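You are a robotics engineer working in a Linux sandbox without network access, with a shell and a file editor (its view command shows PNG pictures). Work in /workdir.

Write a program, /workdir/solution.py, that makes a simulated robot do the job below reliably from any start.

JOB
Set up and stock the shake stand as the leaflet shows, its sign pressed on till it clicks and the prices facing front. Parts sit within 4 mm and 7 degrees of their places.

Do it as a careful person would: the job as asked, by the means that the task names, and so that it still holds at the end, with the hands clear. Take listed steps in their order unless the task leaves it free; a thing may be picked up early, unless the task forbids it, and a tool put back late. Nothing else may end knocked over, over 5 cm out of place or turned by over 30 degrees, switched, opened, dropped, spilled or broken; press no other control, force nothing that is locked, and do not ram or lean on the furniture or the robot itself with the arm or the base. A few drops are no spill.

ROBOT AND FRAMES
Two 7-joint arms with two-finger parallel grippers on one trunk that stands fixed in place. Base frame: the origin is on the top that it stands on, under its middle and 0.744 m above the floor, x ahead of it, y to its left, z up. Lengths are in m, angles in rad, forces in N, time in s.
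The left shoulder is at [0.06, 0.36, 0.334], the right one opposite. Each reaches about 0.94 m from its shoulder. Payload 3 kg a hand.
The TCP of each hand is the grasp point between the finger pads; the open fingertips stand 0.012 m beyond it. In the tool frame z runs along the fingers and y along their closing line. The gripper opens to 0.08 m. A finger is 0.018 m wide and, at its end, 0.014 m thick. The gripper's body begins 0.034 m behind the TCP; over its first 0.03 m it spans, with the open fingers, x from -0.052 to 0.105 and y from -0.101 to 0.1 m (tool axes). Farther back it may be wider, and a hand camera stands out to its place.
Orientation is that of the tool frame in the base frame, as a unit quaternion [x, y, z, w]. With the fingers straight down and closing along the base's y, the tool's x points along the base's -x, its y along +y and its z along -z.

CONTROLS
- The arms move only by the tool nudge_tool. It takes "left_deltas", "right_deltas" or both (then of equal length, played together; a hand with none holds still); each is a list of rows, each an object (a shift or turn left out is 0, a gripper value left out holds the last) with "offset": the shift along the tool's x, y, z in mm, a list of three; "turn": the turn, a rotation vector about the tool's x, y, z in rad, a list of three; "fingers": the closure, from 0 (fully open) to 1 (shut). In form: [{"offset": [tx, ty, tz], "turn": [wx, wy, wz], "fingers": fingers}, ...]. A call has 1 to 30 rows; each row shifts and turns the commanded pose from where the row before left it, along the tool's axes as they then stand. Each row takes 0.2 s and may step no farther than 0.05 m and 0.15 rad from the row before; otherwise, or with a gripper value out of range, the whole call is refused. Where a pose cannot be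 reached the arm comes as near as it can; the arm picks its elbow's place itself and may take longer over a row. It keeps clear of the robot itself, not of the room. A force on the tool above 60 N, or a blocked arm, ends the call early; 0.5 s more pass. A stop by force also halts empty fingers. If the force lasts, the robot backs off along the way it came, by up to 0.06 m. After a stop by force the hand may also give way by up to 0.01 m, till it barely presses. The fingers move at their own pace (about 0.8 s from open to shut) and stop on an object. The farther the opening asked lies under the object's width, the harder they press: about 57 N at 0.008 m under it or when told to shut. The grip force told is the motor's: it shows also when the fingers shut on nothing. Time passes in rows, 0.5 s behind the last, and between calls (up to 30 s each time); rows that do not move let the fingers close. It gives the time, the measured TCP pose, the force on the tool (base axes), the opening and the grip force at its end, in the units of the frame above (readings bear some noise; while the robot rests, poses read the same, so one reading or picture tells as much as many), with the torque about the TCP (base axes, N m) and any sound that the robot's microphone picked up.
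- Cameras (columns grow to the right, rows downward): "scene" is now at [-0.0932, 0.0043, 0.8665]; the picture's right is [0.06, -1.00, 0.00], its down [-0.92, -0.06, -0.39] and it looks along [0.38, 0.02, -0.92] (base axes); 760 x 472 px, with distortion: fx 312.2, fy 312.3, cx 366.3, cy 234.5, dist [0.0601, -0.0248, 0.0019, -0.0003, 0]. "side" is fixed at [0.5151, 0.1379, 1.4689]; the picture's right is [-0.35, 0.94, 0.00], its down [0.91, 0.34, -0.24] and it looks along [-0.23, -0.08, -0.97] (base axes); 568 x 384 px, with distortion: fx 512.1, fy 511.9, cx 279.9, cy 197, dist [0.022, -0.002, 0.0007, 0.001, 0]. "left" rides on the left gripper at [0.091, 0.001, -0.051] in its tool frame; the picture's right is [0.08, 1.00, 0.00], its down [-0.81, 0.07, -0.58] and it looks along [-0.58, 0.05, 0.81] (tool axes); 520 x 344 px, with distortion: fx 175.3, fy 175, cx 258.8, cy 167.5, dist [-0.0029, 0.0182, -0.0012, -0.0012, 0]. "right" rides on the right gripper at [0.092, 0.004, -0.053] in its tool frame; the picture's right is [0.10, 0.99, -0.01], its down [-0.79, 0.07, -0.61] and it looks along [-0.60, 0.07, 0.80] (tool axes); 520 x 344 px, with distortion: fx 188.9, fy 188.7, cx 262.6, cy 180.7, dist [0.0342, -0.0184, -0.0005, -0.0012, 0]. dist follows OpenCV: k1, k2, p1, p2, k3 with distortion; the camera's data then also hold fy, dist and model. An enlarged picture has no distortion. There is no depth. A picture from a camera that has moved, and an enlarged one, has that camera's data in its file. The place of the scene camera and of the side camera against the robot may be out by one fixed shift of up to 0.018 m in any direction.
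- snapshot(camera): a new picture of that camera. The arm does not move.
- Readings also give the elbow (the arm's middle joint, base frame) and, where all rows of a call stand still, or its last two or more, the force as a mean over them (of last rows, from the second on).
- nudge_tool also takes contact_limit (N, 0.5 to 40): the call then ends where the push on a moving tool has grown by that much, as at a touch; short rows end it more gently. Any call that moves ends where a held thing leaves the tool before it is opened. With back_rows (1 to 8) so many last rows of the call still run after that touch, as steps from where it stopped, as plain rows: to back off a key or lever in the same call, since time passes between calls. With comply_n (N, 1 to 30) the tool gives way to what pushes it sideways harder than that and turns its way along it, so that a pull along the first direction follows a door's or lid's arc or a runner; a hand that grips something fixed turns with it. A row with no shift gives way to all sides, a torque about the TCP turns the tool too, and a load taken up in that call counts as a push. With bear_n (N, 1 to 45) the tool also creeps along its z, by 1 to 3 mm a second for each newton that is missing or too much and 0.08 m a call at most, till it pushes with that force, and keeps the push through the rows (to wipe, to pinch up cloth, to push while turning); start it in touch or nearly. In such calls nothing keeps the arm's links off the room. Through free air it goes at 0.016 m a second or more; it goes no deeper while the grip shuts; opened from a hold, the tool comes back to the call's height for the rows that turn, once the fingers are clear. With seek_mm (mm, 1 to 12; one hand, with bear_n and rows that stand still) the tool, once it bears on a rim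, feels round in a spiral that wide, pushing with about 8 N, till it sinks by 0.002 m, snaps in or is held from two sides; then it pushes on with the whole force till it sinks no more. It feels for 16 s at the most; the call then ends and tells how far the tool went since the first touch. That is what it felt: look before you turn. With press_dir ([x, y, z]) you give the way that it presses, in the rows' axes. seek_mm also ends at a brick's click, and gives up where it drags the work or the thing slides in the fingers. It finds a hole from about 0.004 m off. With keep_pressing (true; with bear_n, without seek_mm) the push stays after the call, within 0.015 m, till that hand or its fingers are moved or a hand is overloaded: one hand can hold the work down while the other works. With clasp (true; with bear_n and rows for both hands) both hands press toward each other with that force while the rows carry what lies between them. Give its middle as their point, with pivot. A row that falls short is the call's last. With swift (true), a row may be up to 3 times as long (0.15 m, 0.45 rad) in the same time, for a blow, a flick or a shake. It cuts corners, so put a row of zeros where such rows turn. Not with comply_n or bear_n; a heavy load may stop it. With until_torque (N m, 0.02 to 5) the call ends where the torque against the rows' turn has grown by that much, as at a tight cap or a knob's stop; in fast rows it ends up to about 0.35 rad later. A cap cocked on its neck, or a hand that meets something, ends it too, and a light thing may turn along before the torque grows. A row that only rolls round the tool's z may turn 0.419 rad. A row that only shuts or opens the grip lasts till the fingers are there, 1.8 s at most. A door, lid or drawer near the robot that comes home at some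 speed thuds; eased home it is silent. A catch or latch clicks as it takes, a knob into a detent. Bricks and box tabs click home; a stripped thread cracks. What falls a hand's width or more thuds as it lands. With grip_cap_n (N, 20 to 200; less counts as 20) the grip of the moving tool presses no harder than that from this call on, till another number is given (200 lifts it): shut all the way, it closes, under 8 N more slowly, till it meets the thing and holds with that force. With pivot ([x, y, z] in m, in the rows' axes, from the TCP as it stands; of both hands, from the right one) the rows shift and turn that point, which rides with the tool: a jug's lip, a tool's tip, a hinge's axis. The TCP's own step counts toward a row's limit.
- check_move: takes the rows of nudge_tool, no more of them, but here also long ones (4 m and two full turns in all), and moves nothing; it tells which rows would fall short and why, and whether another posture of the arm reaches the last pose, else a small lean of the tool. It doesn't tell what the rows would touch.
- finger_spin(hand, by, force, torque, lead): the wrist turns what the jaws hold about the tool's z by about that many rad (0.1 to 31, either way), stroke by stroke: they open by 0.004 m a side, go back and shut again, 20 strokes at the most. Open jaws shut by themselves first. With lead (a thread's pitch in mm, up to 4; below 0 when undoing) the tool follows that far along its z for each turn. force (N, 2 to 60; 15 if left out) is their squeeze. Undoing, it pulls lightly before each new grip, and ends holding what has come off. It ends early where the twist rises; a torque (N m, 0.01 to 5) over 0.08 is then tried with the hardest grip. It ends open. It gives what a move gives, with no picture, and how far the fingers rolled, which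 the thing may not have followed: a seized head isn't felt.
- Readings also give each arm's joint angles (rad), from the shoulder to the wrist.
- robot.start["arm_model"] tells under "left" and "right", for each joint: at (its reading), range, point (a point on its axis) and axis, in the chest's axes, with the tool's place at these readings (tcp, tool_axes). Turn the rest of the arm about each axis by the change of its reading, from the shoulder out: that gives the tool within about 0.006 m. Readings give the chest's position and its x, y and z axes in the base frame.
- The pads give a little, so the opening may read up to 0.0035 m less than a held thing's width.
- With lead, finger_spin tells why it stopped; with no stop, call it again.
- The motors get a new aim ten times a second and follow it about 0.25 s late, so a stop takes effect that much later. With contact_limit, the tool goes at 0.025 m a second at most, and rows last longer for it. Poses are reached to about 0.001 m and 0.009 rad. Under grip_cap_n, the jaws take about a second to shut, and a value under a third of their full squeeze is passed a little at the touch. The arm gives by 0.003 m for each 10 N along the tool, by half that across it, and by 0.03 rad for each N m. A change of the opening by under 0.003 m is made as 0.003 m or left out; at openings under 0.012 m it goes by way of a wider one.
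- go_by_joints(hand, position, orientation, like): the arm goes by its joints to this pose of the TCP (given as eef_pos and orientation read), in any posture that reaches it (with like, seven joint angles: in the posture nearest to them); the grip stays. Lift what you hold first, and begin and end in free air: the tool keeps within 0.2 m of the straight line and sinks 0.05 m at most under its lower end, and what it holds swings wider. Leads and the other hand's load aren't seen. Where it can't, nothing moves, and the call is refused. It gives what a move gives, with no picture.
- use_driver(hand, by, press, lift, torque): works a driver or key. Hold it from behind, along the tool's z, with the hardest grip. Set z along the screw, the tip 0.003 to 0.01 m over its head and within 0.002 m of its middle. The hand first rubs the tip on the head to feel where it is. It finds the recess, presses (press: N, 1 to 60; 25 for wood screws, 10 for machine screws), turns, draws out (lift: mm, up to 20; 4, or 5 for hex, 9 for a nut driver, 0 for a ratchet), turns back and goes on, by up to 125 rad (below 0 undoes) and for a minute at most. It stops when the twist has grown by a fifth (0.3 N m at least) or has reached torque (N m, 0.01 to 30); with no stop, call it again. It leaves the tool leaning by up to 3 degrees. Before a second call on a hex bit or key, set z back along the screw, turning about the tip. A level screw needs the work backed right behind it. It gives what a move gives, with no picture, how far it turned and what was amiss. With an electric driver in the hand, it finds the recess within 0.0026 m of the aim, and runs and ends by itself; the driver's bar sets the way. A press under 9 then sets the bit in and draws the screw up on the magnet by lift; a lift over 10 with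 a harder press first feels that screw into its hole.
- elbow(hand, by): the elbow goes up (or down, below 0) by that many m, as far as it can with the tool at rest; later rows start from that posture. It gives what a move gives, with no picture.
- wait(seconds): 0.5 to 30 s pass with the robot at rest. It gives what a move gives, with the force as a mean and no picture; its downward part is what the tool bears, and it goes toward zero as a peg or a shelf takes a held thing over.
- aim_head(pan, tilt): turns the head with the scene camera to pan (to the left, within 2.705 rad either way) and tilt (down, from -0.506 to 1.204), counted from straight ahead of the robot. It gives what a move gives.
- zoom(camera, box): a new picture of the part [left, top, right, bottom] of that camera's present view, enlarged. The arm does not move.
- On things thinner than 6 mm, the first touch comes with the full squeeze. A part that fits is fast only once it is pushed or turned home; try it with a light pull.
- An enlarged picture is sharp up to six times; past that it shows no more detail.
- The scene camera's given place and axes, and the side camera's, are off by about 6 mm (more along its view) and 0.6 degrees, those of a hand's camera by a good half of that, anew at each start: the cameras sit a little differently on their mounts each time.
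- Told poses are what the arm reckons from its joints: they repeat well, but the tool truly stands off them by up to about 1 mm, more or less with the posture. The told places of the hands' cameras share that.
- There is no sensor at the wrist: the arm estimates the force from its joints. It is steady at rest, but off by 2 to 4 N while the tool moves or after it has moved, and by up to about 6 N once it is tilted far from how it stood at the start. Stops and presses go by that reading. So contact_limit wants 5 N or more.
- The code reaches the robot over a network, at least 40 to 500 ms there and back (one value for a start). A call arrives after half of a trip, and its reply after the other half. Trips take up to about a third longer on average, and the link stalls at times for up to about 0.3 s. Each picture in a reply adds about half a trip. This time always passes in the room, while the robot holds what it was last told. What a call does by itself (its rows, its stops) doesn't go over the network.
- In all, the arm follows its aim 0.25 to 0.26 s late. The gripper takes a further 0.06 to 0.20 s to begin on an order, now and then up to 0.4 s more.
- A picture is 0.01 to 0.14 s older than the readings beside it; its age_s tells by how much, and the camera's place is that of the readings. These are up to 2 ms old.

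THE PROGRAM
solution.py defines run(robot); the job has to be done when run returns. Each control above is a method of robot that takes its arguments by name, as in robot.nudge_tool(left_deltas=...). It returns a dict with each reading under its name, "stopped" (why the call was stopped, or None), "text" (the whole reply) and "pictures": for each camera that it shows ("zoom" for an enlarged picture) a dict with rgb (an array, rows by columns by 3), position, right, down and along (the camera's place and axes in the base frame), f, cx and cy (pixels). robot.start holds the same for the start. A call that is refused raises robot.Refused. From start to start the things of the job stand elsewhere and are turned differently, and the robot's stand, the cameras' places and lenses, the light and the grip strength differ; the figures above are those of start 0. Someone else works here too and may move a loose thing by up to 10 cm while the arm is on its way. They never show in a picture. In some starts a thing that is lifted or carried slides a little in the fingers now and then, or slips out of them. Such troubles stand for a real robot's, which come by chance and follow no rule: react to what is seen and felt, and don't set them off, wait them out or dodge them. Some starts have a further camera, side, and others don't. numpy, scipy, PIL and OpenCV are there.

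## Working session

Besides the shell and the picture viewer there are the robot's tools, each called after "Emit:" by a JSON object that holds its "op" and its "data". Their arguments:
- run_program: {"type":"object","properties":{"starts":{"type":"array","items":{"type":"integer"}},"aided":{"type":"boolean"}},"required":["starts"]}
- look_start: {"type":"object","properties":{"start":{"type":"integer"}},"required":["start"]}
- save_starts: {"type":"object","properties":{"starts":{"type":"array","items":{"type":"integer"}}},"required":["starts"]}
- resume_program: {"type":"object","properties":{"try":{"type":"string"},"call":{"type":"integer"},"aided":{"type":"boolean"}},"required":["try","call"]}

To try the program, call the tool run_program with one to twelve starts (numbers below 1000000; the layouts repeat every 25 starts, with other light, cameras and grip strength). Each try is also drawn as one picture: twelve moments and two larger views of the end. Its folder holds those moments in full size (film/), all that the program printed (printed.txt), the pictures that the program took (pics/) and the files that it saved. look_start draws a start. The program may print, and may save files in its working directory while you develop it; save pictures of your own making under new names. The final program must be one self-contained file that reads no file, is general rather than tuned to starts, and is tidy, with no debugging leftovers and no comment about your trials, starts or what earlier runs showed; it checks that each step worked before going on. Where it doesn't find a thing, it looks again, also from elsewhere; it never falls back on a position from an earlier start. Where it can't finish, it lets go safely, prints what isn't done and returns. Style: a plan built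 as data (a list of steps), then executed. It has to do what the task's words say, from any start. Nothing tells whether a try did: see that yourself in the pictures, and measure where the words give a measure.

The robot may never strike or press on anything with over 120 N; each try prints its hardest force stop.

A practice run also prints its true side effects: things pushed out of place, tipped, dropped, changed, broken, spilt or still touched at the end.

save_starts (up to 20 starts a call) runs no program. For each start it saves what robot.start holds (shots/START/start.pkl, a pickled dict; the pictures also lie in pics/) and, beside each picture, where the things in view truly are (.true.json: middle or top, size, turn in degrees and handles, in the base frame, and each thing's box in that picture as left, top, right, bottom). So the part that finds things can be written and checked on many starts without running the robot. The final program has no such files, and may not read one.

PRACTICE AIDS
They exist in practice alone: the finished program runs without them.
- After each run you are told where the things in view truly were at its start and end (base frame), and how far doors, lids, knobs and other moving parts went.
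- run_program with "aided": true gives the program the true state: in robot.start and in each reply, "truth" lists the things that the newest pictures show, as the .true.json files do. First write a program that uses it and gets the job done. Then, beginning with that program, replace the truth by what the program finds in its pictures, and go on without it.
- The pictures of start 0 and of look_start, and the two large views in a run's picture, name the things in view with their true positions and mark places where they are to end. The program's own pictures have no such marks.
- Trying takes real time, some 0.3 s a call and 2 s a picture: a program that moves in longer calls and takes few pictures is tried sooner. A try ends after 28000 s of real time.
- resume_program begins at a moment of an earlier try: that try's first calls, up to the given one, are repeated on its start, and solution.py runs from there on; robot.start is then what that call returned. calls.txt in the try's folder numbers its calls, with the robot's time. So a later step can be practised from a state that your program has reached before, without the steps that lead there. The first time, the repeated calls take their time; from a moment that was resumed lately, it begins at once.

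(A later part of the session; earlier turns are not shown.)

```bash
cd /workdir && cat src/80_handling.py
```

```text
# ---------------------------------------------------------------------------
# Taking, carrying and setting down
# ---------------------------------------------------------------------------

TOUCH = 8.0
DRAG = 40.0

# How a part may sit in the fingers after a good grip.
SNUG = {"ticket": spread(0.2, 0.25, 0.5, 0.3, 0, 0), "bottle": spread(0.8, 0.3, 0.5, 0.2, 0.4, 0),
        **dict.fromkeys(("panel", "sign", "divider"), spread(1.5, 0.25, 0.5, 0.1, 0.3, 0.1))}

# Along the tool's axes: how it may sit after it has slid in them, and when only the fingertips hold its edges.
SLID = spread(5, 0.4, 7, 0.25, 6, 0.25)
PINCHED = spread(3, 0.6, 3, 2, 7, 0.5)
SWINGS = np.radians(sorted(range(-72, 73, 12), key=abs))

# Rounds of tries to feel a part into a mouth, in steps along it and across it. Each round begins with a new look.
PROBES = ([(0, 0)], [(0, 0), (0, 1), (0, -1)], [(1, 0), (-1, 0)], [(1, 1), (-1, -1)], [(-1, 1), (1, -1)])
PROBE_STEP = 1.3 * MM


class Handler:
    """Carries out moves, and checks each stage by sight and touch."""

    def __init__(self, scene):
        self.scene, self.rig = scene, scene.rig

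    def grasp(self, move):
        """Sees where the part stands and closes the fingers on it; gives the way out."""
        scene, rig, hand, part, grip = self.scene, self.rig, move.hand, move.part, move.grip
        expected = part.pose
        part.tried += (hand, grip.pose),
        scene.stand_at(hand, move.taking.joints)
        self.check_place(hand, *part.stack[:-1][:1], part)
        if gap_between(expected, part.pose)[0] > 0.008:
            raise Missing(f"the {part.kind} has been moved")
        tool, hover = part.pose @ move.taking.turn @ grip.pose, grip.hover(part.pose)
        way = [shift(*offset) @ tool for offset in move.taking.offsets]
        rig.set_opening(hand, grip.opening)
        rig.glide(hand, *way[::-1], shift(*hover) @ tool, contact_limit=TOUCH)
        if gap_between(rig.pose(hand), shift(*hover) @ tool)[0] < 0.003:
            if hover.any():
                rig.glide(hand, shift(*-0.7 * hover) @ tool, contact_limit=0.75 * TOUCH, speed=0.008)
            rig.set_opening(hand, 0)
        if not self.holds(hand, grip):
            rig.set_opening(hand, max(grip.opening, rig.opening(hand)))
            self.draw_back(hand, way)
            scene.lose(part)
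            raise Missing(f"the fingers did not get the {part.kind}")
        slip = inverse(tool) @ rig.pose(hand)
        pose = grip.pose @ shift(slip[0, 3], 0, slip[2, 3]) @ turn(y=rotation_vector(slip)[1])
        scene.held[hand] = part, replace(grip, pose=pose)
        part.origin, part.goal, part.spot = part.spot if part.support else as_it_stands(part), move.spot, None
        return way

    def take(self, move):
        way = self.grasp(move)
        self.rig.clicked &= move.part.kind != "sign"
        if self.rig.glide(move.hand, way[0], speed=0.04):
            self.rig.glide(move.hand, *way[1:], speed=0.08)
        self.expect_held(move.hand)

    def bring(self, move):
        self.take(move)
        self.set_down(move.hand, move.spot)

    def drag(self, move):
        """Drags a part over the table with whatever it stands in. The heavy base slides only if its side is raised."""
        scene, rig, hand, part = self.scene, self.rig, move.hand, move.part
        spot, lowest = part.spot, part.stack[0]
        way, start = self.grasp(move), rig.pose(hand)
        del scene.held[hand]
        part.spot = spot
        raised = shift(z=0.008 * (part is lowest)) @ start
        rig.glide(hand, raised, speed=0.01)
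        rig.glide(hand, shift(*(move.spot.pose - part.pose)[:2, 3]) @ raised, contact_limit=DRAG)
        change = shift(*(rig.pose(hand) - start)[:2, 3])
        rig.glide(hand, change @ start, speed=0.01)
        scene.correct(lowest, change @ lowest.pose)
        rig.set_opening(hand, move.grip.release)
        self.draw_back(hand, [change @ pose for pose in way])

    def slide(self, move):
        """Slides a lying part over the table under the fingertips."""
        rig, hand, part = self.rig, move.hand, move.part
        tool = part.pose @ move.grip.pose
        self.scene.stand_at(hand, move.taking.joints)
        rig.set_opening(hand, move.grip.opening)
        way = [shift(*offset) @ tool for offset in move.taking.offsets]
        if rig.glide(hand, *way[::-1], tool, contact_limit=TOUCH):
            rig.glide(hand, shift(z=-2 * HOVER) @ tool, contact_limit=0.75 * TOUCH, speed=0.01)
            rig.glide(hand, shift(*(move.spot.pose - part.pose)[:2, 3]) @ rig.aims[hand], speed=0.025,
                      bear_n=TOUCH, press_dir=(-tool[2, :3]).tolist())
        rig.aims[hand] = rig.pose(hand)
        self.draw_back(hand, [shift(*offset) @ rig.pose(hand) for offset in move.taking.offsets])
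        part.pose, part.spot = move.spot.pose, move.spot
        part.slides += 1
        self.scene.lose(part)

    def shove(self, move):
        """Eases a seated part off its floor, sets it right and lets go of it."""
        way, start = self.grasp(move), self.rig.pose(move.hand)
        self.shift_to(move.hand, move.spot)
        change = self.rig.pose(move.hand) @ inverse(start)
        self.let_go(move.hand, move.spot)
        self.draw_back(move.hand, [change @ pose for pose in way])

    def shift_to(self, hand, spot):
        scene, start, (part, grip) = self.scene, self.rig.pose(hand), self.scene.held[hand]
        tool = min((spot.ideal @ own_turn @ grip.pose for own_turn in part.shape.symmetries()),
                   key=lambda pose: gap_between(start, pose)[1])
        self.rig.glide(hand, shift(z=0.002) @ start, speed=0.02)
        self.rig.glide(hand, shift(z=0.002) @ tool, contact_limit=1.5 * TOUCH)
        self.rig.glide(hand, shift(z=-0.003) @ self.rig.aims[hand], contact_limit=TOUCH)
        if spot.clips:
            scene.correct(spot.support, spot.support.spot.ideal)

    def let_go(self, hand, spot):
        part, grip = self.scene.held.pop(hand)
        self.rig.set_opening(hand, grip.release)
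        part.pose, part.spot = spot.pose, spot
        if spot.askew:
            self.scene.lose(part)

    def draw_back(self, hand, way):
        height = self.rig.pose(hand)[2, 3]
        self.rig.glide(hand, *[pose for pose in way[:-1] if pose[2, 3] > height], way[-1], speed=0.06)

    def holds(self, hand, grip):
        return -min(0.0035, 0.6 * grip.width) < self.rig.opening(hand) - grip.width < 0.0035

    def expect_held(self, hand):
        part, grip = self.scene.held[hand]
        if not self.holds(hand, grip):
            raise Trouble(f"the {part.kind} slipped out of the fingers")

    def note_losses(self):
        self.scene.follow_hands()
        for hand, (part, grip) in list(self.scene.held.items()):
            if not self.holds(hand, grip):
                del self.scene.held[hand]
                self.scene.lose(part)

    def carry(self, hand, spot):
        """Takes the held part to where the way in to the spot begins."""
        part, grip = self.scene.held[hand]
        approach = best_approach(working_space(self.scene, hand, part, grip), spot, part.shape.symmetries(),
                                 grip, grip.release, self.rig.joints(hand), least_gap=0.5 * MM)
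        if not approach:
            raise NoWay(f"the {part.kind} cannot be set down as it is held")
        self.scene.stand_at(hand, approach.joints)
        self.expect_held(hand)
        return approach

    def sits_as_taken(self, hand):
        """Measures the held part with the hand's own camera; tells whether it has kept its place in the fingers."""
        scene, (part, _) = self.scene, self.scene.held[hand]
        view, expected = scene.picture(hand, scene.points(part)), part.pose
        return scene.measure(part, [view], SNUG[part.kind], 0.65, 0.4) and gap_between(expected, part.pose)[0] < 0.003

    def measure_hold(self, hand):
        """Measures the held part with both cameras, the other hand's from the side. It may have swung on the pads."""
        scene, (part, grip) = self.scene, self.scene.held[hand]
        play = (PINCHED if grip.pinch else SLID)[:6].reshape(2, 3)
        spreads = np.append(np.sqrt(play ** 2 @ grip.pose[:3, :3].T ** 2), 0)
        views = [scene.picture(hand, scene.points(part), 0.025)]
        with suppress(NoWay):
            ways = directions((0, 40, -40, 180, 140, -140), (20, 45), self.rig.pose(hand) @ QUARTER_TURN)
            views.append(scene.look_at(scene.points(part), ways, 0.3, scene.solids([part]), 0.025))
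            if part.goal.support:
                self.line_up(views[-1], part.goal.support.stack[0])

        def fitted(swing):
            found = Fit(self.rig.pose(hand) @ turn(y=swing) @ inverse(grip.pose), scene.scale)
            for some, share in ((views[-1:], 1), (views, 1 / 3)):
                found = fit(some, part.shape, found.pose, scene.scale, share * spreads, scene.solids([part]))
            return 0.2 * abs(swing) - merit_of(found), found

        _, best = next(good_first(map(fitted, SWINGS), -0.7))
        if best.is_sound():
            scene.correct(part, best.pose)

    def line_up(self, view, thing):
        """Moves the newest view so that it has a thing just where that was last measured."""
        scene = self.scene
        found = fit([scene.picture(view.camera, scene.points(thing))], thing.shape, thing.pose, scene.scale,
                    PLAY[thing.kind], scene.solids([thing]))
        if found.is_sound():
            view.pose = thing.pose @ inverse(found.pose) @ view.pose

    def set_down(self, hand, spot):
        """Brings the held part down on a spot, lets go of it there and draws back."""
        scene, rig, (part, grip) = self.scene, self.rig, self.scene.held[hand]
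        part.goal = spot
        approach = self.carry(hand, spot)
        for failures, probes in enumerate(PROBES):
            if failures or grip.pinch or not self.sits_as_taken(hand):
                self.measure_hold(hand)
                approach = self.carry(hand, spot)
            if spot.support:
                self.check_place(hand, spot.support.stack[0])
            tool = spot.pose @ approach.turn @ scene.held[hand][1].pose
            way = [shift(*offset) @ tool for offset in approach.offsets]
            down = self.lower(hand, spot, tool, way, probes)
            self.expect_held(hand)
            if down:
                if spot.clips:
                    self.shift_to(hand, spot)
                self.let_go(hand, spot)
                return self.draw_back(hand, [shift(*offset) @ rig.aims[hand] for offset in approach.offsets])
            self.draw_back(hand, way)
        raise NoWay(f"the {part.kind} does not go into its place")

    def check_place(self, hand, *things):
        """Measures things from where the hand now is, or else from elsewhere; the hand ends where it was."""
        scene, joints = self.scene, self.rig.joints(hand)
        for thing in things:
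            points = scene.points(thing)
            play = ASKEW / 10 if thing.askew else PLAY[thing.kind], 0.6 if thing.spot else 0.5
            if not scene.measure(thing, [scene.picture(hand, points)], *play):
                view = scene.look_at(points, directions(OBLIQUE, (40, 60), thing.pose), 0.3, scene.solids([thing]))
                if not scene.measure(thing, [view], *play):
                    scene.lose(thing)
                    raise Missing(f"the {thing.kind} is no longer where it was")
        scene.stand_at(hand, joints)

    def lower(self, hand, spot, tool, way, probes):
        """Goes down a way and feels for the spot's mouth; tells whether the part got in."""
        rig = self.rig
        if not rig.glide(hand, *way[::-1], contact_limit=1.5 * TOUCH):
            if rig.readings["stopped"]:
                return False
            self.draw_back(hand, way)
            raise NoWay(f"the {hand} arm does not get there")
        trim, depth = blend(np.eye(4), inverse(rig.pose(hand)) @ way[0], 0.8), (way[0] - tool)[2, 3] - 0.003
        for probe in probes:
            aside = shift(*PROBE_STEP * spot.pose[:3, :2] @ probe)
            left = self.sink(hand, aside @ way[0] @ trim, aside @ tool @ trim, 0.004 * spot.clips)
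            if (left < 0.0022 and self.press_home(hand, spot)) if spot.clips else left < 0.45 * depth:
                return True
            rig.glide(hand, aside @ way[0] @ trim, speed=0.04)
        return False

    def sink(self, hand, mouth, tool, beyond):
        """Goes down from a mouth by touch; gives how far the part stays above its place."""
        rig = self.rig
        rig.glide(hand, mouth, shift(z=-beyond) @ tool, contact_limit=TOUCH, speed=0.015)
        before = np.inf
        while 0.002 < (height := rig.pose(hand)[2, 3] - tool[2, 3]) < before - 0.0008:
            rig.glide(hand, shift(z=-height) @ rig.pose(hand), contact_limit=TOUCH, speed=0.015)
            before = height
        return height

    def press_home(self, hand, spot):
        """Presses the sign down, each time harder, till it clicks; tells whether it may be let go.

        If it is held far from its middle, it is left standing on the panel, to be taken anew.
        """
        rig, (_, grip) = self.rig, self.scene.held[hand]
        if rig.clicked or abs(grip.pose[0, 3]) > 0.035:
            return True
        for force in (16, 26, 36, 45):
            rig.bear(hand, force)
            if rig.clicked or rig.pose(hand)[2, 3] < (spot.pose @ grip.pose)[2, 3] - 0.005:
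                break
        rig.bear(hand, 3)
        return rig.clicked

    def put_away(self, hand):
        """Sets the held part down wherever it can rest."""
        part, _ = self.scene.held[hand]
        upright, *others = righting_spots(self.scene, part)
        for spot in itertools.chain(upright, [part.origin], *others):
            with suppress(NoWay):
                return self.set_down(hand, spot)
        raise NoWay(f"there is no place to set the {part.kind} down")

    def set_down_below(self, hand):
        """Lowers the held part onto whatever is under it, and lets go."""
        above = self.rig.pose(hand)
        self.rig.glide(hand, shift(z=self.scene.table - above[2, 3]) @ above, contact_limit=TOUCH)
        self.let_go(hand, Spot(self.rig.pose(hand) @ inverse(self.scene.held[hand][1].pose)))
        self.draw_back(hand, [above])
```

```bash
cd /workdir && cat src/50_rig.py src/20_arm.py; cat dev/t23.py; cat /tmp/d1.txt /tmp/d2.txt | head -80
```

```text
# ---------------------------------------------------------------------------
# The robot's controls
# ---------------------------------------------------------------------------

FULL_OPENING = 0.08


class Rig:
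    """Calls the robot and keeps its latest readings."""

    def __init__(self, robot):
        self.robot = robot
        self.readings = robot.start
        self.arms = {hand: Arm(hand, robot.start) for hand in HANDS}
        self.trunk = Obstacles(trunk_solids(self.arms.values()))
        self.feet = Obstacles(feet_solids(self.arms.values()))
        self.aims = {hand: self.pose(hand) for hand in HANDS}
        self.clicked = False

    def call(self, control, **arguments):
        try:
            reply = getattr(self.robot, control)(**arguments)
        except self.robot.Refused as refusal:
            raise NoWay(f"{control} was refused: {refusal}") from refusal
        if "left_eef_pos" in reply:
            self.readings = reply
        self.clicked |= "snap" in str(reply.get("heard"))
        return reply

    def pose(self, hand):
        pose = shift(*self.readings[f"{hand}_eef_pos"])
        pose[:3, :3] = Rotation.from_quat(self.readings[f"{hand}_orientation"]).as_matrix()
        return pose

    def joints(self, hand):
        return np.array(self.readings[f"{hand}_joint angles"])

    def opening(self, hand):
        return self.readings[f"{hand}_opening"]

    @staticmethod
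    def rows(start, poses, speed):
        """Rows that lead through the poses at about that speed."""
        rows = []
        for pose in poses:
            distance, angle = gap_between(start, pose)
            count = int(max(distance / (0.2 * speed), angle / 0.12)) + 1
            stages = [blend(start, pose, k / count) for k in range(count + 1)]
            for a, b in zip(stages, stages[1:]):
                step = inverse(a) @ b
                rows.append({"offset": (step[:3, 3] / MM).tolist(), "turn": rotation_vector(step).tolist()})
            start = pose
        return rows

    def nudge(self, hand, rows, **options):
        return self.call("nudge_tool", **{f"{hand}_deltas": rows}, **options)

    def glide(self, hand, *poses, speed=0.1, **options):
        """Moves the tool straight through the poses; tells whether nothing stopped it."""
        rows = self.rows(self.aims[hand], poses, speed) + [{}]
        for first in range(0, len(rows), 30):
            if self.nudge(hand, rows[first:first + 30], **options)["stopped"]:
                self.aims[hand] = self.pose(hand)
                return False
        return self.arrived(hand, poses[-1])

    def arrived(self, hand, aim):
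        distance, angle = gap_between(self.pose(hand), aim)
        there = distance < 0.004 and angle < 0.03
        self.aims[hand] = aim if there else self.pose(hand)
        return there

    def swing(self, hand, goal, halvings=3):
        """Moves straight by the joints, in legs that keep the tool near a line; tells whether it kept to them."""
        arm, start = self.arms[hand], self.joints(hand)
        poses = arm.frames(np.linspace(start, goal, 13))[:, 7]
        track, end = poses[:, :3, 3], poses[-1]
        bulge = np.linalg.norm(track - np.linspace(track[0], track[-1], 13), axis=1).max()
        if not halvings or (bulge < 0.15 and track[:, 2].min() > track[[0, -1], 2].min() - 0.035):
            with suppress(NoWay):
                reply = self.call("go_by_joints", hand=hand, position=end[:3, 3].tolist(), like=goal.tolist(),
                                  orientation=Rotation.from_matrix(end[:3, :3]).as_quat().tolist())
                if not self.arrived(hand, end) and reply["stopped"]:
                    raise Trouble(f"the {hand} arm was stopped: {reply['stopped']}")
                return self.stands_like(hand, goal)
        if halvings:
            return self.swing(hand, (start + goal) / 2, halvings - 1) and self.swing(hand, goal, halvings - 1)
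        return self.glide(hand, *poses[4::4]) and self.stands_like(hand, goal)

    def stands_like(self, hand, joints):
        """Whether all the arm's links are close to where that posture has them."""
        here, there = Arm.balls(self.arms[hand].frames([self.joints(hand), joints]))
        return np.linalg.norm(here - there, axis=1).max() < 0.06

    def set_opening(self, hand, opening):
        """Opens or shuts the fingers. A stop halts them, so they are then told again."""
        for _ in range(3):
            if not self.nudge(hand, [{"fingers": float(np.clip(1 - opening / FULL_OPENING, 0, 1))}, {}])["stopped"]:
                return
            self.aims[hand] = self.pose(hand)

    def bear(self, hand, force):
        """Pushes straight down with that force."""
        self.nudge(hand, [{}] * 8, bear_n=force, press_dir=(-self.pose(hand)[2, :3]).tolist())
        self.aims[hand] = self.pose(hand)


# ---------------------------------------------------------------------------
# Arm kinematics
# ---------------------------------------------------------------------------

LINK_A = (0, 0, 0, 0.0825, -0.0825, 0, 0.088)
LINK_D = (0, 0, 0.316, 0, 0.384, 0, 0)
LINK_TWIST = np.pi / 2 * np.array([0, -1, 1, 1, -1, 1, 1])
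JOINT_SIGN = np.array([1, 1, 1, -1, 1, -1, 1])
JOINT_ZERO = np.array([0, 0, 0, 0, 0, np.pi, np.pi / 4])
JOINT_SLACK = 0.04
LEAN_BACK = 0.85
LAST_LINK_TO_TOOL = shift(z=0.207) @ turn(z=0.75 * np.pi)

# Balls that cover the links: link number, middle in the link's frame, radius (mm).
LINK_BALLS = np.array([
    (1, 0, -72, 0, 57), (1, 0, -30, 0, 60), (1, 0, -25, -70, 60),
    (2, 0, 0, 30, 60), (2, 0, 0, 72, 57), (2, 0, -70, 30, 60), (2, 0, -120, 0, 60),
    (2, 0, -170, 0, 60), (3, 0, 0, -100, 60), (3, 20, 20, -55, 55), (3, 82, 60, 0, 55),
    (3, 82, 20, 0, 55), (4, 0, 0, 20, 55), (4, 0, 0, 60, 55), (4, -60, 50, 20, 55),
    (4, -82, 95, 0, 58), (5, 0, 0, -255, 57), (5, 0, 0, -220, 57), (5, 0, 45, -180, 48),
    (5, 0, 75, -140, 33), (5, 0, 85, -105, 32), (5, 0, 88, -70, 34), (5, 0, 85, -40, 42),
    (5, 0, 80, 0, 52), (5, 0, 45, 0, 50), (6, 0, 0, 5, 50), (6, 45, 10, 0, 48),
    (6, 88, 35, 0, 50), (6, 88, -10, 0, 47), (7, 0, 0, 62, 47), (7, 38, 38, 80, 25),
    (7, 52, 52, 84, 20)], float)


class Arm:
    """Kinematics of one arm. Joint angles are counted as the robot reads them."""

    def __init__(self, hand, start):
        model = start["arm_model"][hand]
        self.hand = hand
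        self.low, self.high = np.array(model["range"]).T
        self.low[1] = max(self.low[1], -LEAN_BACK)
        self.shoulder = np.add(start["chest position"], model["point"][0])
        self.mirror = np.diag([1.0, np.sign(model["axis"][0][2]), 1.0, 1.0])
        self.root = shift(*self.shoulder) @ self.mirror
        self.tip = LAST_LINK_TO_TOOL @ self.mirror

    def frames(self, joints):
        """Frames of the seven links and of the tool: (postures, 8, 4, 4)."""
        angles = np.atleast_2d(joints) * JOINT_SIGN + JOINT_ZERO
        cos, sin = np.cos(angles), np.sin(angles)
        cos_t, sin_t = np.cos(LINK_TWIST), np.sin(LINK_TWIST)
        steps = np.zeros(angles.shape + (4, 4))
        steps[..., 0, 0], steps[..., 0, 1], steps[..., 0, 3] = cos, -sin, LINK_A
        steps[..., 1, 0], steps[..., 1, 1] = sin * cos_t, cos * cos_t
        steps[..., 2, 0], steps[..., 2, 1] = sin * sin_t, cos * sin_t
        steps[..., 1, 2], steps[..., 1, 3] = -sin_t, -sin_t * LINK_D
        steps[..., 2, 2], steps[..., 2, 3] = cos_t, cos_t * LINK_D
        steps[..., 3, 3] = 1
        frames = np.empty((len(angles), 8, 4, 4))
        frame = self.root
        for link in range(7):
            frame = frames[:, link] = frame @ steps[:, link]
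        frames[:, 7] = frame @ self.tip
        return frames

    def tool(self, joints):
        return self.frames(joints)[0, 7]

    @staticmethod
    def balls(frames):
        """Middles of LINK_BALLS for each posture."""
        own = frames[:, LINK_BALLS[:, 0].astype(int) - 1]
        return np.einsum("nbij,bj->nbi", own[..., :3, :3], LINK_BALLS[:, 1:4] * MM) + own[..., :3, 3]

    def slack(self, joints):
        """How far the tightest joint is from the end of its range."""
        return np.minimum(joints - self.low, self.high - joints).min(axis=-1)

    def motions(self, frames):
        """How the tool shifts and turns with each joint: (postures, 7, 6)."""
        axes = frames[:, :7, :3, 2] * JOINT_SIGN[:, None] * self.mirror[1, 1]
        return np.concatenate([np.cross(axes, frames[:, 7:, :3, 3] - frames[:, :7, :3, 3]), axes], axis=2)

    def agility(self, frames):
        """How far a radian of joint motion takes the tool straight down. Where that is little, a touch is hard."""
        motions = self.motions(frames)
        return np.linalg.inv(motions.transpose(0, 2, 1) @ motions + 1e-6 * np.eye(6))[:, 2, 2] ** -0.5

    def postures(self, pose, count=96):
        """Postures that reach the pose, solved in closed form for many last-joint angles."""
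        last = np.linalg.inv(self.root) @ pose @ np.linalg.inv(self.tip)
        q7 = np.tile(np.linspace(self.low[6], self.high[6], count) + JOINT_ZERO[6], 2)
        branch = np.repeat([1.0, -1.0], count)
        x6 = np.outer(np.cos(q7), last[:3, 0]) - np.outer(np.sin(q7), last[:3, 1])
        y6 = np.broadcast_to(-last[:3, 2], x6.shape)
        wrist = last[:3, 3] - LINK_A[6] * x6
        a, upper, fore = LINK_A[3], LINK_D[2], LINK_D[4]
        long_a, long_b = np.hypot(a, upper), np.hypot(a, fore)
        with np.errstate(invalid="ignore"):
            inner = np.arccos((long_a ** 2 + long_b ** 2 - (wrist ** 2).sum(1)) / (2 * long_a * long_b))
            bend = np.pi + np.arctan2(a, upper) + np.arctan2(a, fore) - inner
            along = fore + upper * np.cos(bend) + a * np.sin(bend)
            on_x, on_y = (wrist * x6).sum(1), (wrist * y6).sum(1)
            q6 = np.arctan2(on_x, on_y) + branch * np.arccos(along / np.hypot(on_x, on_y))
        q6 = (q6 + 1) % (2 * np.pi) - 1
        z5 = np.sin(q6)[:, None] * x6 + np.cos(q6)[:, None] * y6
        x5 = np.cos(q6)[:, None] * x6 - np.sin(q6)[:, None] * y6
        across = a * np.cos(bend) - upper * np.sin(bend) - a
        x4 = (wrist - along[:, None] * z5) / across[:, None]
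        q5 = np.arctan2((np.cross(x4, x5) * z5).sum(1), (x4 * x5).sum(1))
        z3 = np.cos(bend)[:, None] * z5 - np.sin(bend)[:, None] * x4
        x3 = np.sin(bend)[:, None] * z5 + np.cos(bend)[:, None] * x4
        y3 = np.cross(z3, x3)
        found = []
        for side in (1, -1):
            q1 = np.arctan2(side * z3[:, 1], side * z3[:, 0])
            q2 = side * np.arccos(np.clip(z3[:, 2], -1, 1))
            q3 = np.arctan2(side * y3[:, 2], -side * x3[:, 2])
            found.append(np.stack([q1, q2, q3, -bend, q5, q6, q7], axis=1))
        joints = (np.concatenate(found) - JOINT_ZERO) * JOINT_SIGN
        joints = joints[np.isfinite(joints).all(axis=1)]
        return joints[self.slack(joints) > JOINT_SLACK]

    def follow(self, joints, pose):
        """The postures at a nearby pose that the least joint motion leads to, and which got there."""
        joints = np.array(np.atleast_2d(joints), float)
        free = np.ones(joints.shape, bool)
        for _ in range(10):
            frames = self.frames(joints)
            tool = frames[:, 7]
            twist = 0.5 * np.cross(tool[:, :3, :3], pose[:3, :3], axis=-2).sum(axis=-1)
            error = np.concatenate([pose[:3, 3] - tool[:, :3, 3], twist], axis=1)
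            if np.abs(error).max() < 2e-4:
                break
            columns = self.motions(frames) * free[..., None]
            gram = columns.transpose(0, 2, 1) @ columns + 1e-5 * np.eye(6)
            step = (columns @ np.linalg.solve(gram, error[..., None]))[..., 0]
            joints += step / np.maximum(1, np.abs(step).max(axis=1, keepdims=True) / 0.25)
            within = np.clip(joints, self.low + JOINT_SLACK, self.high - JOINT_SLACK)
            joints, free = within, free & (within == joints)
        return joints, np.abs(error).max(axis=1) < 1e-3
exec(open('/workdir/dev/sim.py').read())
for k in map(int,sys.argv[1:]):
    t=time.time();job=job_at(k);sc=job.scene;im0=plan_view(sc,k=450);b=sc.the('base');p0=P(b.pose);r=route_to_better_place(sc,stand_seats());z=swept_room(sc,r);out=[]
    while m:=next_clearing(sc,z): out.append((P(m.part.pose)[0],P(m.spot.pose)[0]));m.part.pose,m.part.spot=m.spot.pose,m.spot
    for st in np.diff(r,axis=0):
        m=best_drag(sc,b,st);out.append((m.hand,rnd(m.grip.pose[:2,3]/MM,0),round(m.cost,1)));b.pose=m.spot.pose
    print(k,p0,'->',rnd(r[1:,:2]/MM,0),out,'%.0fs'%(time.time()-t),flush=True)
    M=Image.new('RGB',(2*im0.size[0],im0.size[1]));M.paste(im0,(0,0));M.paste(plan_view(sc,z[::3],k=450),(im0.size[0],0));M.save('/tmp/room%d.png'%k)
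    print('   ',*dry(job),flush=True)
3 ([400.0, 125.0], 0) -> [[-30.0, -60.0]] [([221.0, -7.0], [160.0, 140.0]), ([314.0, -51.0], [260.0, -140.0]), ('left', [35.0, 68.0], np.float64(0.0))] 749s
    p:L1.0 s:L0.9 d:L0.6 d:R1.2 b:L0.9 b:L1.0 b:R0.8 b:L0.9 b:L0.9 b:L0.3 t:L1.8 t:L1.9 t:L1.5
1 ([378.0, 145.0], -81) -> [] [] 367s
    p:L1.1 s:L0.8 d:R1.1 d:L1.2 b:R0.9 b:L1.0 b:L0.9 b:R0.6 b:R0.3 b:L3.7 t:L3.0 t:L7.5 t:L2.2
5 ([392.0, -178.0], 106) -> [] [] 195s
    p:L0.3 s:L0.4 d:L0.8 d:L0.8 b:R0.2 b:R0.7 b:R0.9 b:R0.6 b:R1.6 b:R0.9 t:R1.8 t:R1.5 t:L1.5
6 ([385.0, 128.0], 139) -> [] [] 49s
    p:L0.3 s:L0.3 d:L0.9 d:L0.9 b:L0.7 b:R0.9 b:L0.9 b:R0.3 b:L0.3 b:L0.8 t:L1.2 t:L1.5 t:L1.1
8 ([372.0, 88.0], 111) -> [[-30.0, -30.0]] [([198.0, 155.0], [500.0, 280.0]), ('left', [-0.0, 65.0], np.float64(0.4))] 90s
    p:R1.3 s:L2.0 d:R0.5 d:L1.1 b:R0.9 b:L0.7 b:L0.6 b:L0.7 b:L0.4 b:L0.3 t:L2.9 t:L2.8L2.0 t:L2.2
10 ([321.0, 131.0], 97) -> [] [] 45s
    p:L1.5 s:L1.2 d:L1.0 d:R1.7 b:L1.0 b:L0.9 b:L1.0 b:L1.6 b:R0.4 b:R0.3 t:L1.6 t:L1.7 t:L1.4
11 ([321.0, 10.0], -76) -> [] [] 184s
    p:R3.1 s:R3.9 d:R1.0 d:L1.7 b:L0.7 b:L0.9 b:L0.8 b:L1.3 b:R1.2 b:L0.4 t:L3.2 t:L3.6L2.5 t:L3.0
0 ([211.0, 8.0], 61) -> [] [] 40s
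    p:R1.9 s:L1.7 d:R0.8 d:L1.4 b:L0.5 b:L0.8 b:L0.9 b:R5.7 b:L0.9 b:R1.5 t:L2.0 t:L2.2 t:L1.9
2 ([374.0, 146.0], -8) -> [] [] 31s
    p:L0.2 s:L0.2 d:L1.0 d:L1.2 b:R1.0 b:L0.9 b:L0.9 b:R1.6 b:L0.7 b:L0.3 t:L1.4 t:L1.3 t:L1.6
4 ([184.0, 41.0], -91) -> [[120.0, 0.0]] [([381.0, 52.0], [440.0, 280.0]), ('left', [-0.0, 69.0], np.float64(0.1))] 81s
    p:L2.7 s:L2.3 d:R0.5 d:L1.2 b:R0.7 b:L0.9 b:L0.9 b:L0.9 b:L0.5 b:L0.3 t:L4.8 t:L4.3 t:R3.3
7 ([289.0, 181.0], -88) -> [[120.0, 30.0]] [([162.0, 77.0], [300.0, -320.0]), ([305.0, 23.0], [200.0, -60.0]), ([446.0, 91.0], [400.0, -0.0]), ('left', [-0.0, 72.0], np.float64(1.0))] 93s
    p:L1.0 s:L0.8 d:L1.1 d:L1.6 b:R0.8 b:L1.0 b:L0.6 b:L1.4 b:L0.4 b:L0.3 t:L3.1L3.4 t:L3.5 t:L2.4
9 ([281.0, 98.0], -125) -> [[60.0, -30.0]] [([352.0, -110.0], [520.0, 200.0]), ('left', [-0.0, 66.0], np.float64(0.2))] 48s
    p:R0.9 s:L0.9 d:R0.6 d:L0.9 b:L0.5 b:L0.7 b:L0.8 b:L0.9 b:R0.7 b:L0.6 t:R3.1 t:L6.1 t:L2.2
12 ([160.0, 120.0], -95) -> [[30.0, -120.0], [150.0, -120.0]] [([444.0, -17.0], [400.0, -320.0]), ([351.0, 33.0], [540.0, 60.0]), ([197.0, -186.0], [320.0, -380.0]), ('left', [97.0, 32.0], np.float64(0.2)), ('left', [-0.0, 72.0], np.float64(0.3))] 52s
    p:L0.2 s:L0.4 d:L0.9 d:L1.2 b:L0.6 b:L0.9 b:L0.8 b:R1.1 b:L0.9 b:L1.4 t:L2.5 t:R2.1 t:L2.2
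13 ([246.0, 145.0], -61) -> [[30.0, 0.0]] [([429.0, 86.0], [500.0, 280.0]), ('left', [37.0, 73.0], np.float64(0.5))] 55s
    p:L0.7 s:L1.1 d:R2.9 d:L1.1 b:L2.6 b:R0.6 b:L0.8 b:R1.4 b:R0.4 b:L0.5 t:L3.4 t:L5.5 t:L1.9
14 ([222.0, -1.0], 34) -> [] [] 62s
    p:R2.9 s:R4.1 d:L2.2 d:L1.7 b:L0.7 b:R1.0 b:R0.8 b:L0.4 b:L0.5 b:L0.5 t:R3.4 t:XXX t:XXX
15 ([298.0, 63.0], 121) -> [] [] 56s
    p:L0.4 s:L0.3 d:L1.0 d:L0.6 b:L0.7 b:L0.8 b:R0.7 b:L0.6 b:L0.7 b:L1.0 t:L1.3 t:L1.2 t:L1.3
16 ([213.0, 109.0], -127) -> [[90.0, -90.0]] [([283.0, -94.0], [180.0, -160.0]), ([347.0, -157.0], [540.0, 200.0]), ([437.0, 38.0], [440.0, 160.0]), ('left', [-0.0, 69.0], np.float64(0.5))] 59s
    p:L0.3 s:L0.9 d:L0.9 d:L0.6 b:L0.5 b:L0.8 b:L0.9 b:L0.3 b:L0.6 b:L0.4 t:L2.5 t:L2.4 t:L2.4
17 ([424.0, 79.0], 88) -> [[-90.0, 0.0]] [([183.0, -30.0], [160.0, -140.0]), ('right', [-0.0, 73.0], np.float64(0.2))] 22s
    p:L1.0 s:L1.0 d:L1.3 d:R1.8 b:R0.5 b:L1.1 b:L0.6 b:L0.4 b:L0.8 b:L0.4 t:L2.1 t:L1.2 t:L1.1
18 ([173.0, -133.0], 13) -> [[120.0, 60.0]] [([439.0, -143.0], [520.0, -100.0]), ('left', [88.0, 29.0], np.float64(0.5))] 68s
    p:L0.3 s:R0.5 d:L0.6 d:L1.0 b:R1.4 b:R0.7 b:R0.7 b:R2.1 b:L0.3 b:L0.6 t:L1.5 t:R2.8 t:R1.6
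19 ([352.0, 153.0], -80) -> [] [] 35s
    p:L0.7 s:L0.7 d:L1.1 d:L1.4 b:R0.5 b:R0.8 b:L0.7 b:R0.9 b:L0.7 b:L0.9 t:L2.7 t:L1.3R3.7 t:L2.1
20 ([527.0, 75.0], 96) -> [[-75.0, 15.0]] [([423.0, -84.0], [400.0, -160.0]), ('left', [-35.0, 67.0], np.float64(4.7))] 134s
    p:R0.3 s:R0.5 d:L1.2 d:R1.2 b:L0.8 b:L0.8 b:L0.9 b:L0.4 b:L1.1 b:L1.6 t:L1.9 t:R2.3 t:R2.4
21 ([241.0, -214.0], 87) -> [] [] 35s
    p:L0.7 s:L2.4 d:L1.0 d:L0.8 b:R1.5 b:R1.8 b:R1.0 b:R1.4 b:R1.0 b:R1.1 t:R1.5 t:R1.5 t:L1.5
22 ([282.0, 116.0], 176) -> [[60.0, 0.0]] [([425.0, 30.0], [540.0, 260.0]), ('left', [-88.0, -0.0], np.float64(0.1))] 45s
    p:L0.4 s:L0.3 d:L0.7 d:L1.0 b:L0.4 b:R0.7 b:R0.7 b:L0.9 b:L0.4 b:L0.7 t:L1.6 t:L1.2 t:L1.9
23 ([472.0, -32.0], -162) -> [] [] 24s
    p:R0.7 s:R0.5 d:R1.0 d:L1.8 b:L0.6 b:L1.4 b:L0.7 b:R0.5 b:R0.4 b:R0.5 t:R3.2 t:R1.7 t:R3.4
Traceback (most recent call last):
  File "/workdir/dev/t23.py", line 3, in <module>
    t=time.time();job=job_at(k);sc=job.scene;im0=plan_view(sc,k=450);b=sc.the('base');p0=P(b.pose);r=route_to_better_place(sc,stand_seats());z=swept_room(sc,r);out=[]
                      ~~~~~~^^^
  File "<string>", line 37, in job_at
AttributeError: 'NoneType' object has no attribute 'scene'
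```

```bash
cd /workdir && cat src/70_grasps.py src/75_stand.py
```

```text
# ---------------------------------------------------------------------------
# Choosing how to take a part from where it is to where it goes
# ---------------------------------------------------------------------------

HAND_GAP = 0.0025
HOVER = 0.005
STRADDLE = 0.04
TICKET_CORE = box((-7, 7), (-2, 2), (0, 42))


@dataclass
class Grip:
    """The tool's pose in the part's frame, the width that it holds, and the openings to take and to let go.

    In a pinch, only the fingertips hold the part's edges.
    """
    pose: np.ndarray
    width: float
    opening: float
    release: float
    cost: float
    pinch: bool = False

    def hover(self, pose):
        """The offset from which the fingertips feel their way down beside a part that lies at that pose."""
        return HOVER * pose[:3, 1] * np.sign(pose[2, 1]) * (self.pinch and abs(pose[2, 1]) > 0.5)


# The turns (degrees) of a hand that comes from above, for fingers that close on a part's faces, ends, or top and foot.
FACES = ((0, 0, 0), (0, 0, 180))
ENDS = ((0, 0, 90), (0, 0, -90))
TOP_AND_FOOT = ((90, 0, 0), (-90, 0, 0))


@dataclass(frozen=True)
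class Hold:
    """A family of grips, in mm and degrees.

    It has the width held, the spare opening to take and to let go, the pads' depths under the top and their places
    on it, the hand's turns and its tilts about the closing line, and the lever at which the part's weight begins to
    tell. Where a thickness is given, only the fingertips hold the part's edges, and do not reach past its far face.
    """
    kind: str
    width: float
    spare: tuple
    depths: tuple
    xs: tuple = (0,)
    ys: tuple = (0,)
    turns: tuple = FACES[:1]
    tilts: range = range(-50, 51, 10)
    lever: float = np.inf
    thickness: float = 0.0


HOLDS = (Hold("base", 5.2, (17, 17), (18,), (-91.3, 91.3), (0, -30, 30), ENDS, range(-40, 41, 20)),
         Hold("base", 21, (17, 17), (18,), (0, -35, 35, -70, 70), (68.2,), FACES, range(-40, 41, 20)),
         Hold("panel", 3, (20, 24), (22, 13), (0, -25, 25, -60, 60), lever=30),
         Hold("sign", 4, (20, 24), (22, 13), (0, -25, 25, -50, 50, -75, 75), lever=30),
         Hold("divider", 3, (17, 11), (22, 13), (0, -20, 20, -40, 40), lever=80),
         Hold("ticket", 46, (10, 4), (13, 6), turns=ENDS, tilts=range(-70, 71, 5)),
         Hold("bottle", 34, (22, 8), (7,)))

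# Holds from all sides, for a part that has fallen.
COARSE, FINE = range(-180, 180, 15), range(-180, 180, 5)
ODD_HOLDS = (Hold("panel", 3, (22, 24), (18, 75, 132), (0, -70, 70), tilts=COARSE, lever=80),
             Hold("sign", 4, (22, 24), (13, 27), (0, -40, 40, -58, 58, -76, 76), tilts=COARSE, lever=40),
             Hold("sign", 10, (22, 24), (50,), (0, -40, 40, -76, 76), tilts=COARSE, lever=40),
             Hold("sign", 58, (14, 14), (29,), (0, -14, 14), (0,), TOP_AND_FOOT[:1], FINE[::2], 10, thickness=4),
             Hold("divider", 3, (22, 18), (13, 29, 45), (0, -45, 45), tilts=COARSE, lever=60),
             Hold("divider", 58, (14, 14), (29,), (0, -18, 18, -36, 36), (0,), TOP_AND_FOOT[:1], FINE[::2], 25, 3),
             Hold("ticket", 4, (22, 14), (11, 21, 31), (0, -12, 12), (0,), FACES, COARSE, 35),
             Hold("ticket", 46, (10, 6), (7, 14, 21, 28, 35), (0,), (0,), ENDS, FINE, 18, thickness=4),
             Hold("ticket", 42, (10, 6), (21,), (0, -15, 15), (0,), TOP_AND_FOOT, FINE, 18, thickness=4),
             Hold("bottle", 47.5, (18, 16), (48, 62, 76, 100), tilts=FINE, lever=25),
             Hold("bottle", 34, (22, 14), (7,), tilts=COARSE, lever=37))


def tool_on(hold, about, tilt):
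    """The tool's pose about the place that its pads hold."""
    pose = turn(*np.radians(about)) @ FINGERS_DOWN @ turn(y=np.radians(tilt))
    if not hold.thickness:
        return pose @ shift(z=-0.007 if hold.width > 40 else -0.003)
    slope, facing = pose[1, 0] * np.sign(pose[1, 2]), max(abs(pose[1, 2]), 0.1)
    edge = 9 * np.clip(1.6 * slope, -1, 1)
    back = 12 + ((9 - abs(edge)) * abs(slope) - hold.thickness / 2) / facing
    return pose @ shift(-edge * MM, 0, -back * MM)


@cache
def grips_of(kind, scale, holds=HOLDS):
    """The ways to hold a part, best first. A fallen part is best held about its middle."""
    own, grips = Obstacles(Thing(kind, np.eye(4)).solids(scale)), []
    for hold in (hold for hold in holds if hold.kind == kind):
        openings = (hold.width * scale + np.array([0, *hold.spare])) * MM
        for depth, x, y, about, tilt in itertools.product(hold.depths, hold.xs, hold.ys, hold.turns, hold.tilts):
            place = (np.array([x, y, SHAPES[kind].height]) * scale - depth * UP) * MM
            pose = shift(*place) @ tool_on(hold, about, tilt)
            if hold in HOLDS:
                cost = (tilt / 45) ** 2 + abs(x) / hold.lever + (hold.depths[0] - depth) / 10
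            else:
                cost = (np.hypot(x, SHAPES[kind].height / 2 - depth) / hold.lever) ** 2
            if hold.thickness:
                cost += 1.5 * pose[1, 0] ** 2 if abs(pose[1, 2]) > 0.62 else np.inf
            if cost < np.inf and (own.distance(apply(pose, HAND_BALLS[:, :3])) - HAND_BALLS[:, 3]).min() > HAND_GAP:
                grips.append(Grip(pose, *openings, cost, bool(hold.thickness)))
    return sorted(grips, key=lambda grip: grip.cost)


@dataclass
class Approach:
    """A way in to a part's pose: the part's turn, offsets from there outward, and the posture at the outer end."""
    cost: float = np.inf
    turn: np.ndarray = None
    offsets: np.ndarray = None
    joints: np.ndarray = None

    def __bool__(self):
        return self.joints is not None


def best_approach(space, spot, turns, grip, opening, near=None, least_gap=HAND_GAP):
    """The best way to a spot over the part's like turns: from straight above, else slanting toward the shoulder.

    While the fingers straddle the part, the way does not slant along their closing line.
    """
    best, rises, hover = Approach(), np.arange(0, 0.18, 0.015), grip.hover(spot.pose)
    outward = unit((spot.pose[:3, 3] - space.arm.shoulder) * [1, 1, 0])
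    for own_turn in turns:
        tool = spot.pose @ own_turn @ grip.pose
        if space.finger_gap(shift(*hover) @ [tool], opening)[0] < least_gap or not len(joints := space.postures(tool)):
            continue
        corners = spot.corners(tool)
        inner = np.concatenate([np.linspace(a, b, 3, endpoint=False) for a, b in zip([hover, *corners], corners)])
        straddling = np.minimum(rises, max(STRADDLE - corners[-1, 2], 0))
        aside = np.outer(rises, outward) - np.outer(straddling, outward @ tool[:3, 1] * tool[:3, 1])
        for slant in (0.0, 0.7, 1.6):
            offsets = np.concatenate([inner, corners[-1] + np.outer(rises, UP) + slant * aside])
            poses = np.array([shift(*offset) @ tool for offset in offsets])
            loaded, parted = space.hand_gap(poses), space.parting_gap(tool, offsets, FINGER_SWEEP)
            top = np.argmax((loaded > TRAVEL_GAP) & (parted > 0.015) & (offsets[:, 2] >= max(corners[-1, 2], 0.055)))
            gap = space.finger_gap(poses[:top + 1], opening).min()
            if (not top or gap < least_gap or (slant and loaded[len(inner):top + 1].min() < 0)
                    or space.parting_gap(tool, offsets[:top + 1], finger_balls(opening)).min() < -HAND_GAP):
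                continue
            cost, outer = space.best_posture(poses[[*range(0, top, 3), top]], near, joints)
            cost += max(0.0, 1 - gap / 0.008) + 0.2 * slant
            if cost < best.cost:
                best = Approach(cost, own_turn, np.array([*corners, *offsets[len(inner) + 1:top + 1]]), outer)
            if cost < 1.5 or top == len(inner):
                break
    return best


@dataclass
class Move:
    """One hand's way to take a part and to set it on a spot."""
    cost: float = np.inf
    hand: str = None
    part: Thing = None
    grip: Grip = None
    taking: Approach = None
    spot: Spot = None

    def __bool__(self):
        return self.hand is not None


def working_space(scene, hand, part, grip):
    """The room for handling a part with the other arm parked. Fingers may brush the next ticket in a row."""
    row = [ticket for ticket in scene.every("ticket") if part.kind == "ticket" and ticket.seat and ticket is not part]
    solids = scene.room() + scene.solids([part, *row]) + [TICKET_CORE.placed(ticket.pose, scene.scale) for ticket in row]
    return Space(scene.rig, hand, solids, part.solids(scene.scale, inverse(grip.pose)), PARKED)


def within_reach(scene, part, spot, cost):
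    """Whether a hand can hold a part on a spot at less than that cost."""
    return any(best_approach(working_space(scene, hand, part, grip), spot, part.shape.symmetries(), grip,
                             grip.release).cost < cost - grip.cost
               for grip in grips_of(part.kind, scene.scale) if grip.cost < cost for hand in HANDS)


def best_move(scene, part, source, spot, most=np.inf, ways=None):
    """The best move of a part from one spot to another. A move like one that was tried before counts as harder."""
    best, turns = Move(most), part.shape.symmetries()
    for grip, hand in itertools.product(grips_of(part.kind, scene.scale), HANDS) if ways is None else ways:
        if grip.cost + 1.0 > best.cost:
            break
        space = working_space(scene, hand, part, grip)
        doubt = 1.5 ** sum(hand == used and gap_between(grip.pose, pose)[1] < 0.3 for used, pose in part.tried)
        setting = best_approach(space, spot, turns, grip, grip.release, least_gap=HAND_GAP + 1.5 * MM * grip.pinch)
        if grip.cost + doubt * setting.cost < best.cost:
            taking = best_approach(space, source, turns, grip, grip.opening, setting.joints)
            if (cost := grip.cost + doubt * (setting.cost + taking.cost)) < best.cost:
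                best = Move(cost, hand, part, grip, taking, spot)
    return best


def as_it_stands(part):
    """The spot that a part is on, at the very pose that it has."""
    spot = part.spot or Spot(part.pose)
    return replace(spot, offset=spot.offset @ inverse(spot.pose) @ part.pose)


def best_drag(scene, part, step, grips=()):
    """The best move that drags a part by a step. Held near the line that its middle follows, it turns least."""
    best, turns = Move(12), [np.eye(4)] if grips else part.shape.symmetries()
    for grip, hand in itertools.product(grips or grips_of(part.kind, scene.scale), HANDS):
        cost = grip.cost + (np.cross(step, (part.pose @ grip.pose)[:3, 3] - scene.middle(part))[2] / 0.002) ** 2
        if cost + 1.0 > best.cost:
            continue
        space = Space(scene.rig, hand, scene.room() + scene.solids([part]), (), PARKED)
        if taking := best_approach(space, Spot(part.pose), turns, grip, grip.opening):
            move = Move(cost + taking.cost, hand, part, grip, taking, Spot(shift(*step) @ part.pose))
            poses = drag_poses(move)
            move.cost += space.best_posture(poses, None, taking.joints[None])[0]
            if move.cost < best.cost and space.finger_gap(poses, grip.opening).min() > HAND_GAP:
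                best = move
    if not best:
        raise NoWay(f"no hand can drag the {part.stack[0].kind}")
    return best


def drag_poses(move):
    """The tool's poses on its way down to a part, along the table with it and up again."""
    step, offsets = (move.spot.pose - move.part.pose)[:3, 3], move.taking.offsets
    tool = move.part.pose @ move.taking.turn @ move.grip.pose
    return np.array([shift(*offset) @ tool for offset in (*offsets[::-1], *np.linspace(0, step, 7), *offsets + step)])


def free_spots(scene, part, spots):
    others = Obstacles(scene.solids([part, scene.the("rack")]))
    return [spot for spot in spots if others.distance(scene.points(Thing(part.kind, spot.pose))).min() > 0.008]


def rack_spots(scene, part, quarters=0):
    """The free places in the rack's slots for a part that is upended by so many quarter turns."""
    slots = [(x, y, yaw) for kind, x, y, yaw in RACK_SLOTS if kind == part.kind]
    if part.kind == "ticket":
        slots = [(x, y, yaw) for x, y in [(-66, SIGN_SLOT), (0, SIGN_SLOT), (66, SIGN_SLOT)] for yaw in (0, 180)]
    elif part.kind == "divider":
        slots += [(x, RACK_SLOTS[0][2], 0) for x in (-25, 25)]
    elif part.kind == "sign" and quarters:
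        slots += [(x, SIGN_SLOT, 0) for x in (-55, 55)]
    rise = abs(quarters) * scene.scale * (part.shape.solids[0].half[0] - part.shape.height * MM / 2)
    return free_spots(scene, part, [
        scene.spot(scene.the("rack"), (x, y, RACK_FLOOR),
                   turn(z=np.radians(yaw)) @ shift(z=rise) @ upended(part.shape, scene.scale, quarters))
        for x, y, yaw in slots])


def free_places(scene, part, need, keep_clear=()):
    """Places on the table with so much room about them: the roomiest and the nearest to a part first."""
    places = grid(np.linspace(0.16, 0.54, 20), np.linspace(-0.38, 0.3, 35), [scene.table])
    room = np.minimum.reduce([Obstacles(scene.furniture + scene.solids([part])).distance(places),
                              scene.rig.trunk.distance(places) - 0.05,
                              *[Obstacles(keep_clear).distance(places + z * UP) + 0.02 for z in (0, 0.06, 0.12)]])
    while room.max() > need:
        place = places[np.argmax(np.minimum(room, 0.11) - 0.05 * np.linalg.norm(places - part.pose[:3, 3], axis=1))]
        room[np.linalg.norm(places - place, axis=1) < 0.12] = 0
        yield place


def resting_spots(scene, part, keep_clear=()):
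    """Free spots where a part can be stood, to be taken again in another way: in the rack, then on the table."""
    turns = {"bottle": 1, "ticket": 4}.get(part.kind, 0)
    return rack_spots(scene, part) + [Spot(shift(*place) @ turn(z=quarters * np.pi / 2))
                                      for place in free_places(scene, part, 0.065, keep_clear) for quarters in range(turns)]


def next_move(scene, parts, spot):
    """The best move that brings one of the parts to the spot, or else to where it can be taken there from."""
    best = min((best_move(scene, part, as_it_stands(part), spot) for part in parts), key=lambda move: move.cost)
    for part in parts if best.cost > 8 else ():
        for rest in resting_spots(scene, part):
            if best_move(scene, part, rest, spot, min(best.cost - 3, 6)):
                if move := best_move(scene, part, as_it_stands(part), rest, best.cost - 3):
                    return move
    if not best:
        raise NoWay(f"no hand can take the {parts[0].kind} to its place")
    return best


# ---------------------------------------------------------------------------
# The places in the stand
# ---------------------------------------------------------------------------

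QUARTER_TURN = turn(z=np.pi / 2)


@dataclass(eq=False)
class Seat:
    """A part's place in the stand: on what, where (mm), the way out, its cap in the drawing and how it is turned.

    The part is let go at the release pose, counted from its place.
    """
    name: str
    kind: str
    support: str
    place: tuple
    way_out: tuple
    drawn: tuple = None
    turn: np.ndarray = field(default_factory=shift)
    release: np.ndarray = field(default_factory=shift)

    def spot(self, scene):
        return scene.spot(scene.the(self.support), self.place, self.turn @ self.release, self.way_out, self.name)

    def parts(self, scene):
        """The part that is in this seat, or else the loose ones that are meant for it."""
        seated = [part for part in scene.every(self.kind) if part.seat == self.name]
        loose = [part for part in scene.every(self.kind) if not part.seat]
        if parts := seated or [part for part in loose if part.flavour == scene.stock.get(self.drawn)]:
            return parts
        raise Missing(f"no {self.kind} is left to be the {self.name}")

    def settle(self, scene, part):
        """Takes a part to sit in this seat."""
        part.spot = scene.spot(scene.the(self.support), self.place, self.turn, self.way_out, self.name)
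        part.pose = part.spot.pose


def stand_seats():
    """The parts' places, in the order of the leaflet."""
    sides = ("left", "middle", "right")
    seats = [Seat("back panel", "panel", "base", (0, PANEL_SLOT, FLOOR), ((0, 0, 38),)),
             Seat("sign", "sign", "panel", (0, 0, 150 - CLIP_DEPTH), ((0, 0, 14), (0, 0, 34), (0, -28, 70)))]
    seats += [Seat(f"{side} divider", "divider", "base", (x, TRAY_MIDDLE, FLOOR),
                   ((0, 0, 38), (0, 0, 52), (0, -28, 92)), turn=QUARTER_TURN)
              for side, x in (("left", -30), ("right", 30))]
    seats += [Seat(f"{row} {sides[lane]} bottle", "bottle", "base", (x, y, FLOOR),
                   ((0, 0, 38), (0, -24, 82)), (row, lane))
              for row, y in ROWS.items() for lane, x in enumerate(LANES)]
    seats += [Seat(f"{sides[1 + out]} ticket", "ticket", "base", (LANES[1 + out], TICKET_SLOT, FLOOR),
                   ((0, 0, 13), (3.5 * out, 0, 15), (3.5 * out, 0, 24), (3.5 * out, -5, 64)), ("front", 1 + out),
                   release=shift(0.3 * MM * out, 0, (1 + 1.5 * abs(out)) * MM) @ turn(y=0.045 * out))
              for out in (0, -1, 1)]
    return seats


def miss_of(scene, part):
    """How far a seated part's middle is from its place, and how far the part is turned from it."""
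    middle = shift(z=part.shape.height / 2 * scene.scale * MM)
    return gap_between(part.spot.ideal @ middle, part.pose @ middle)
```

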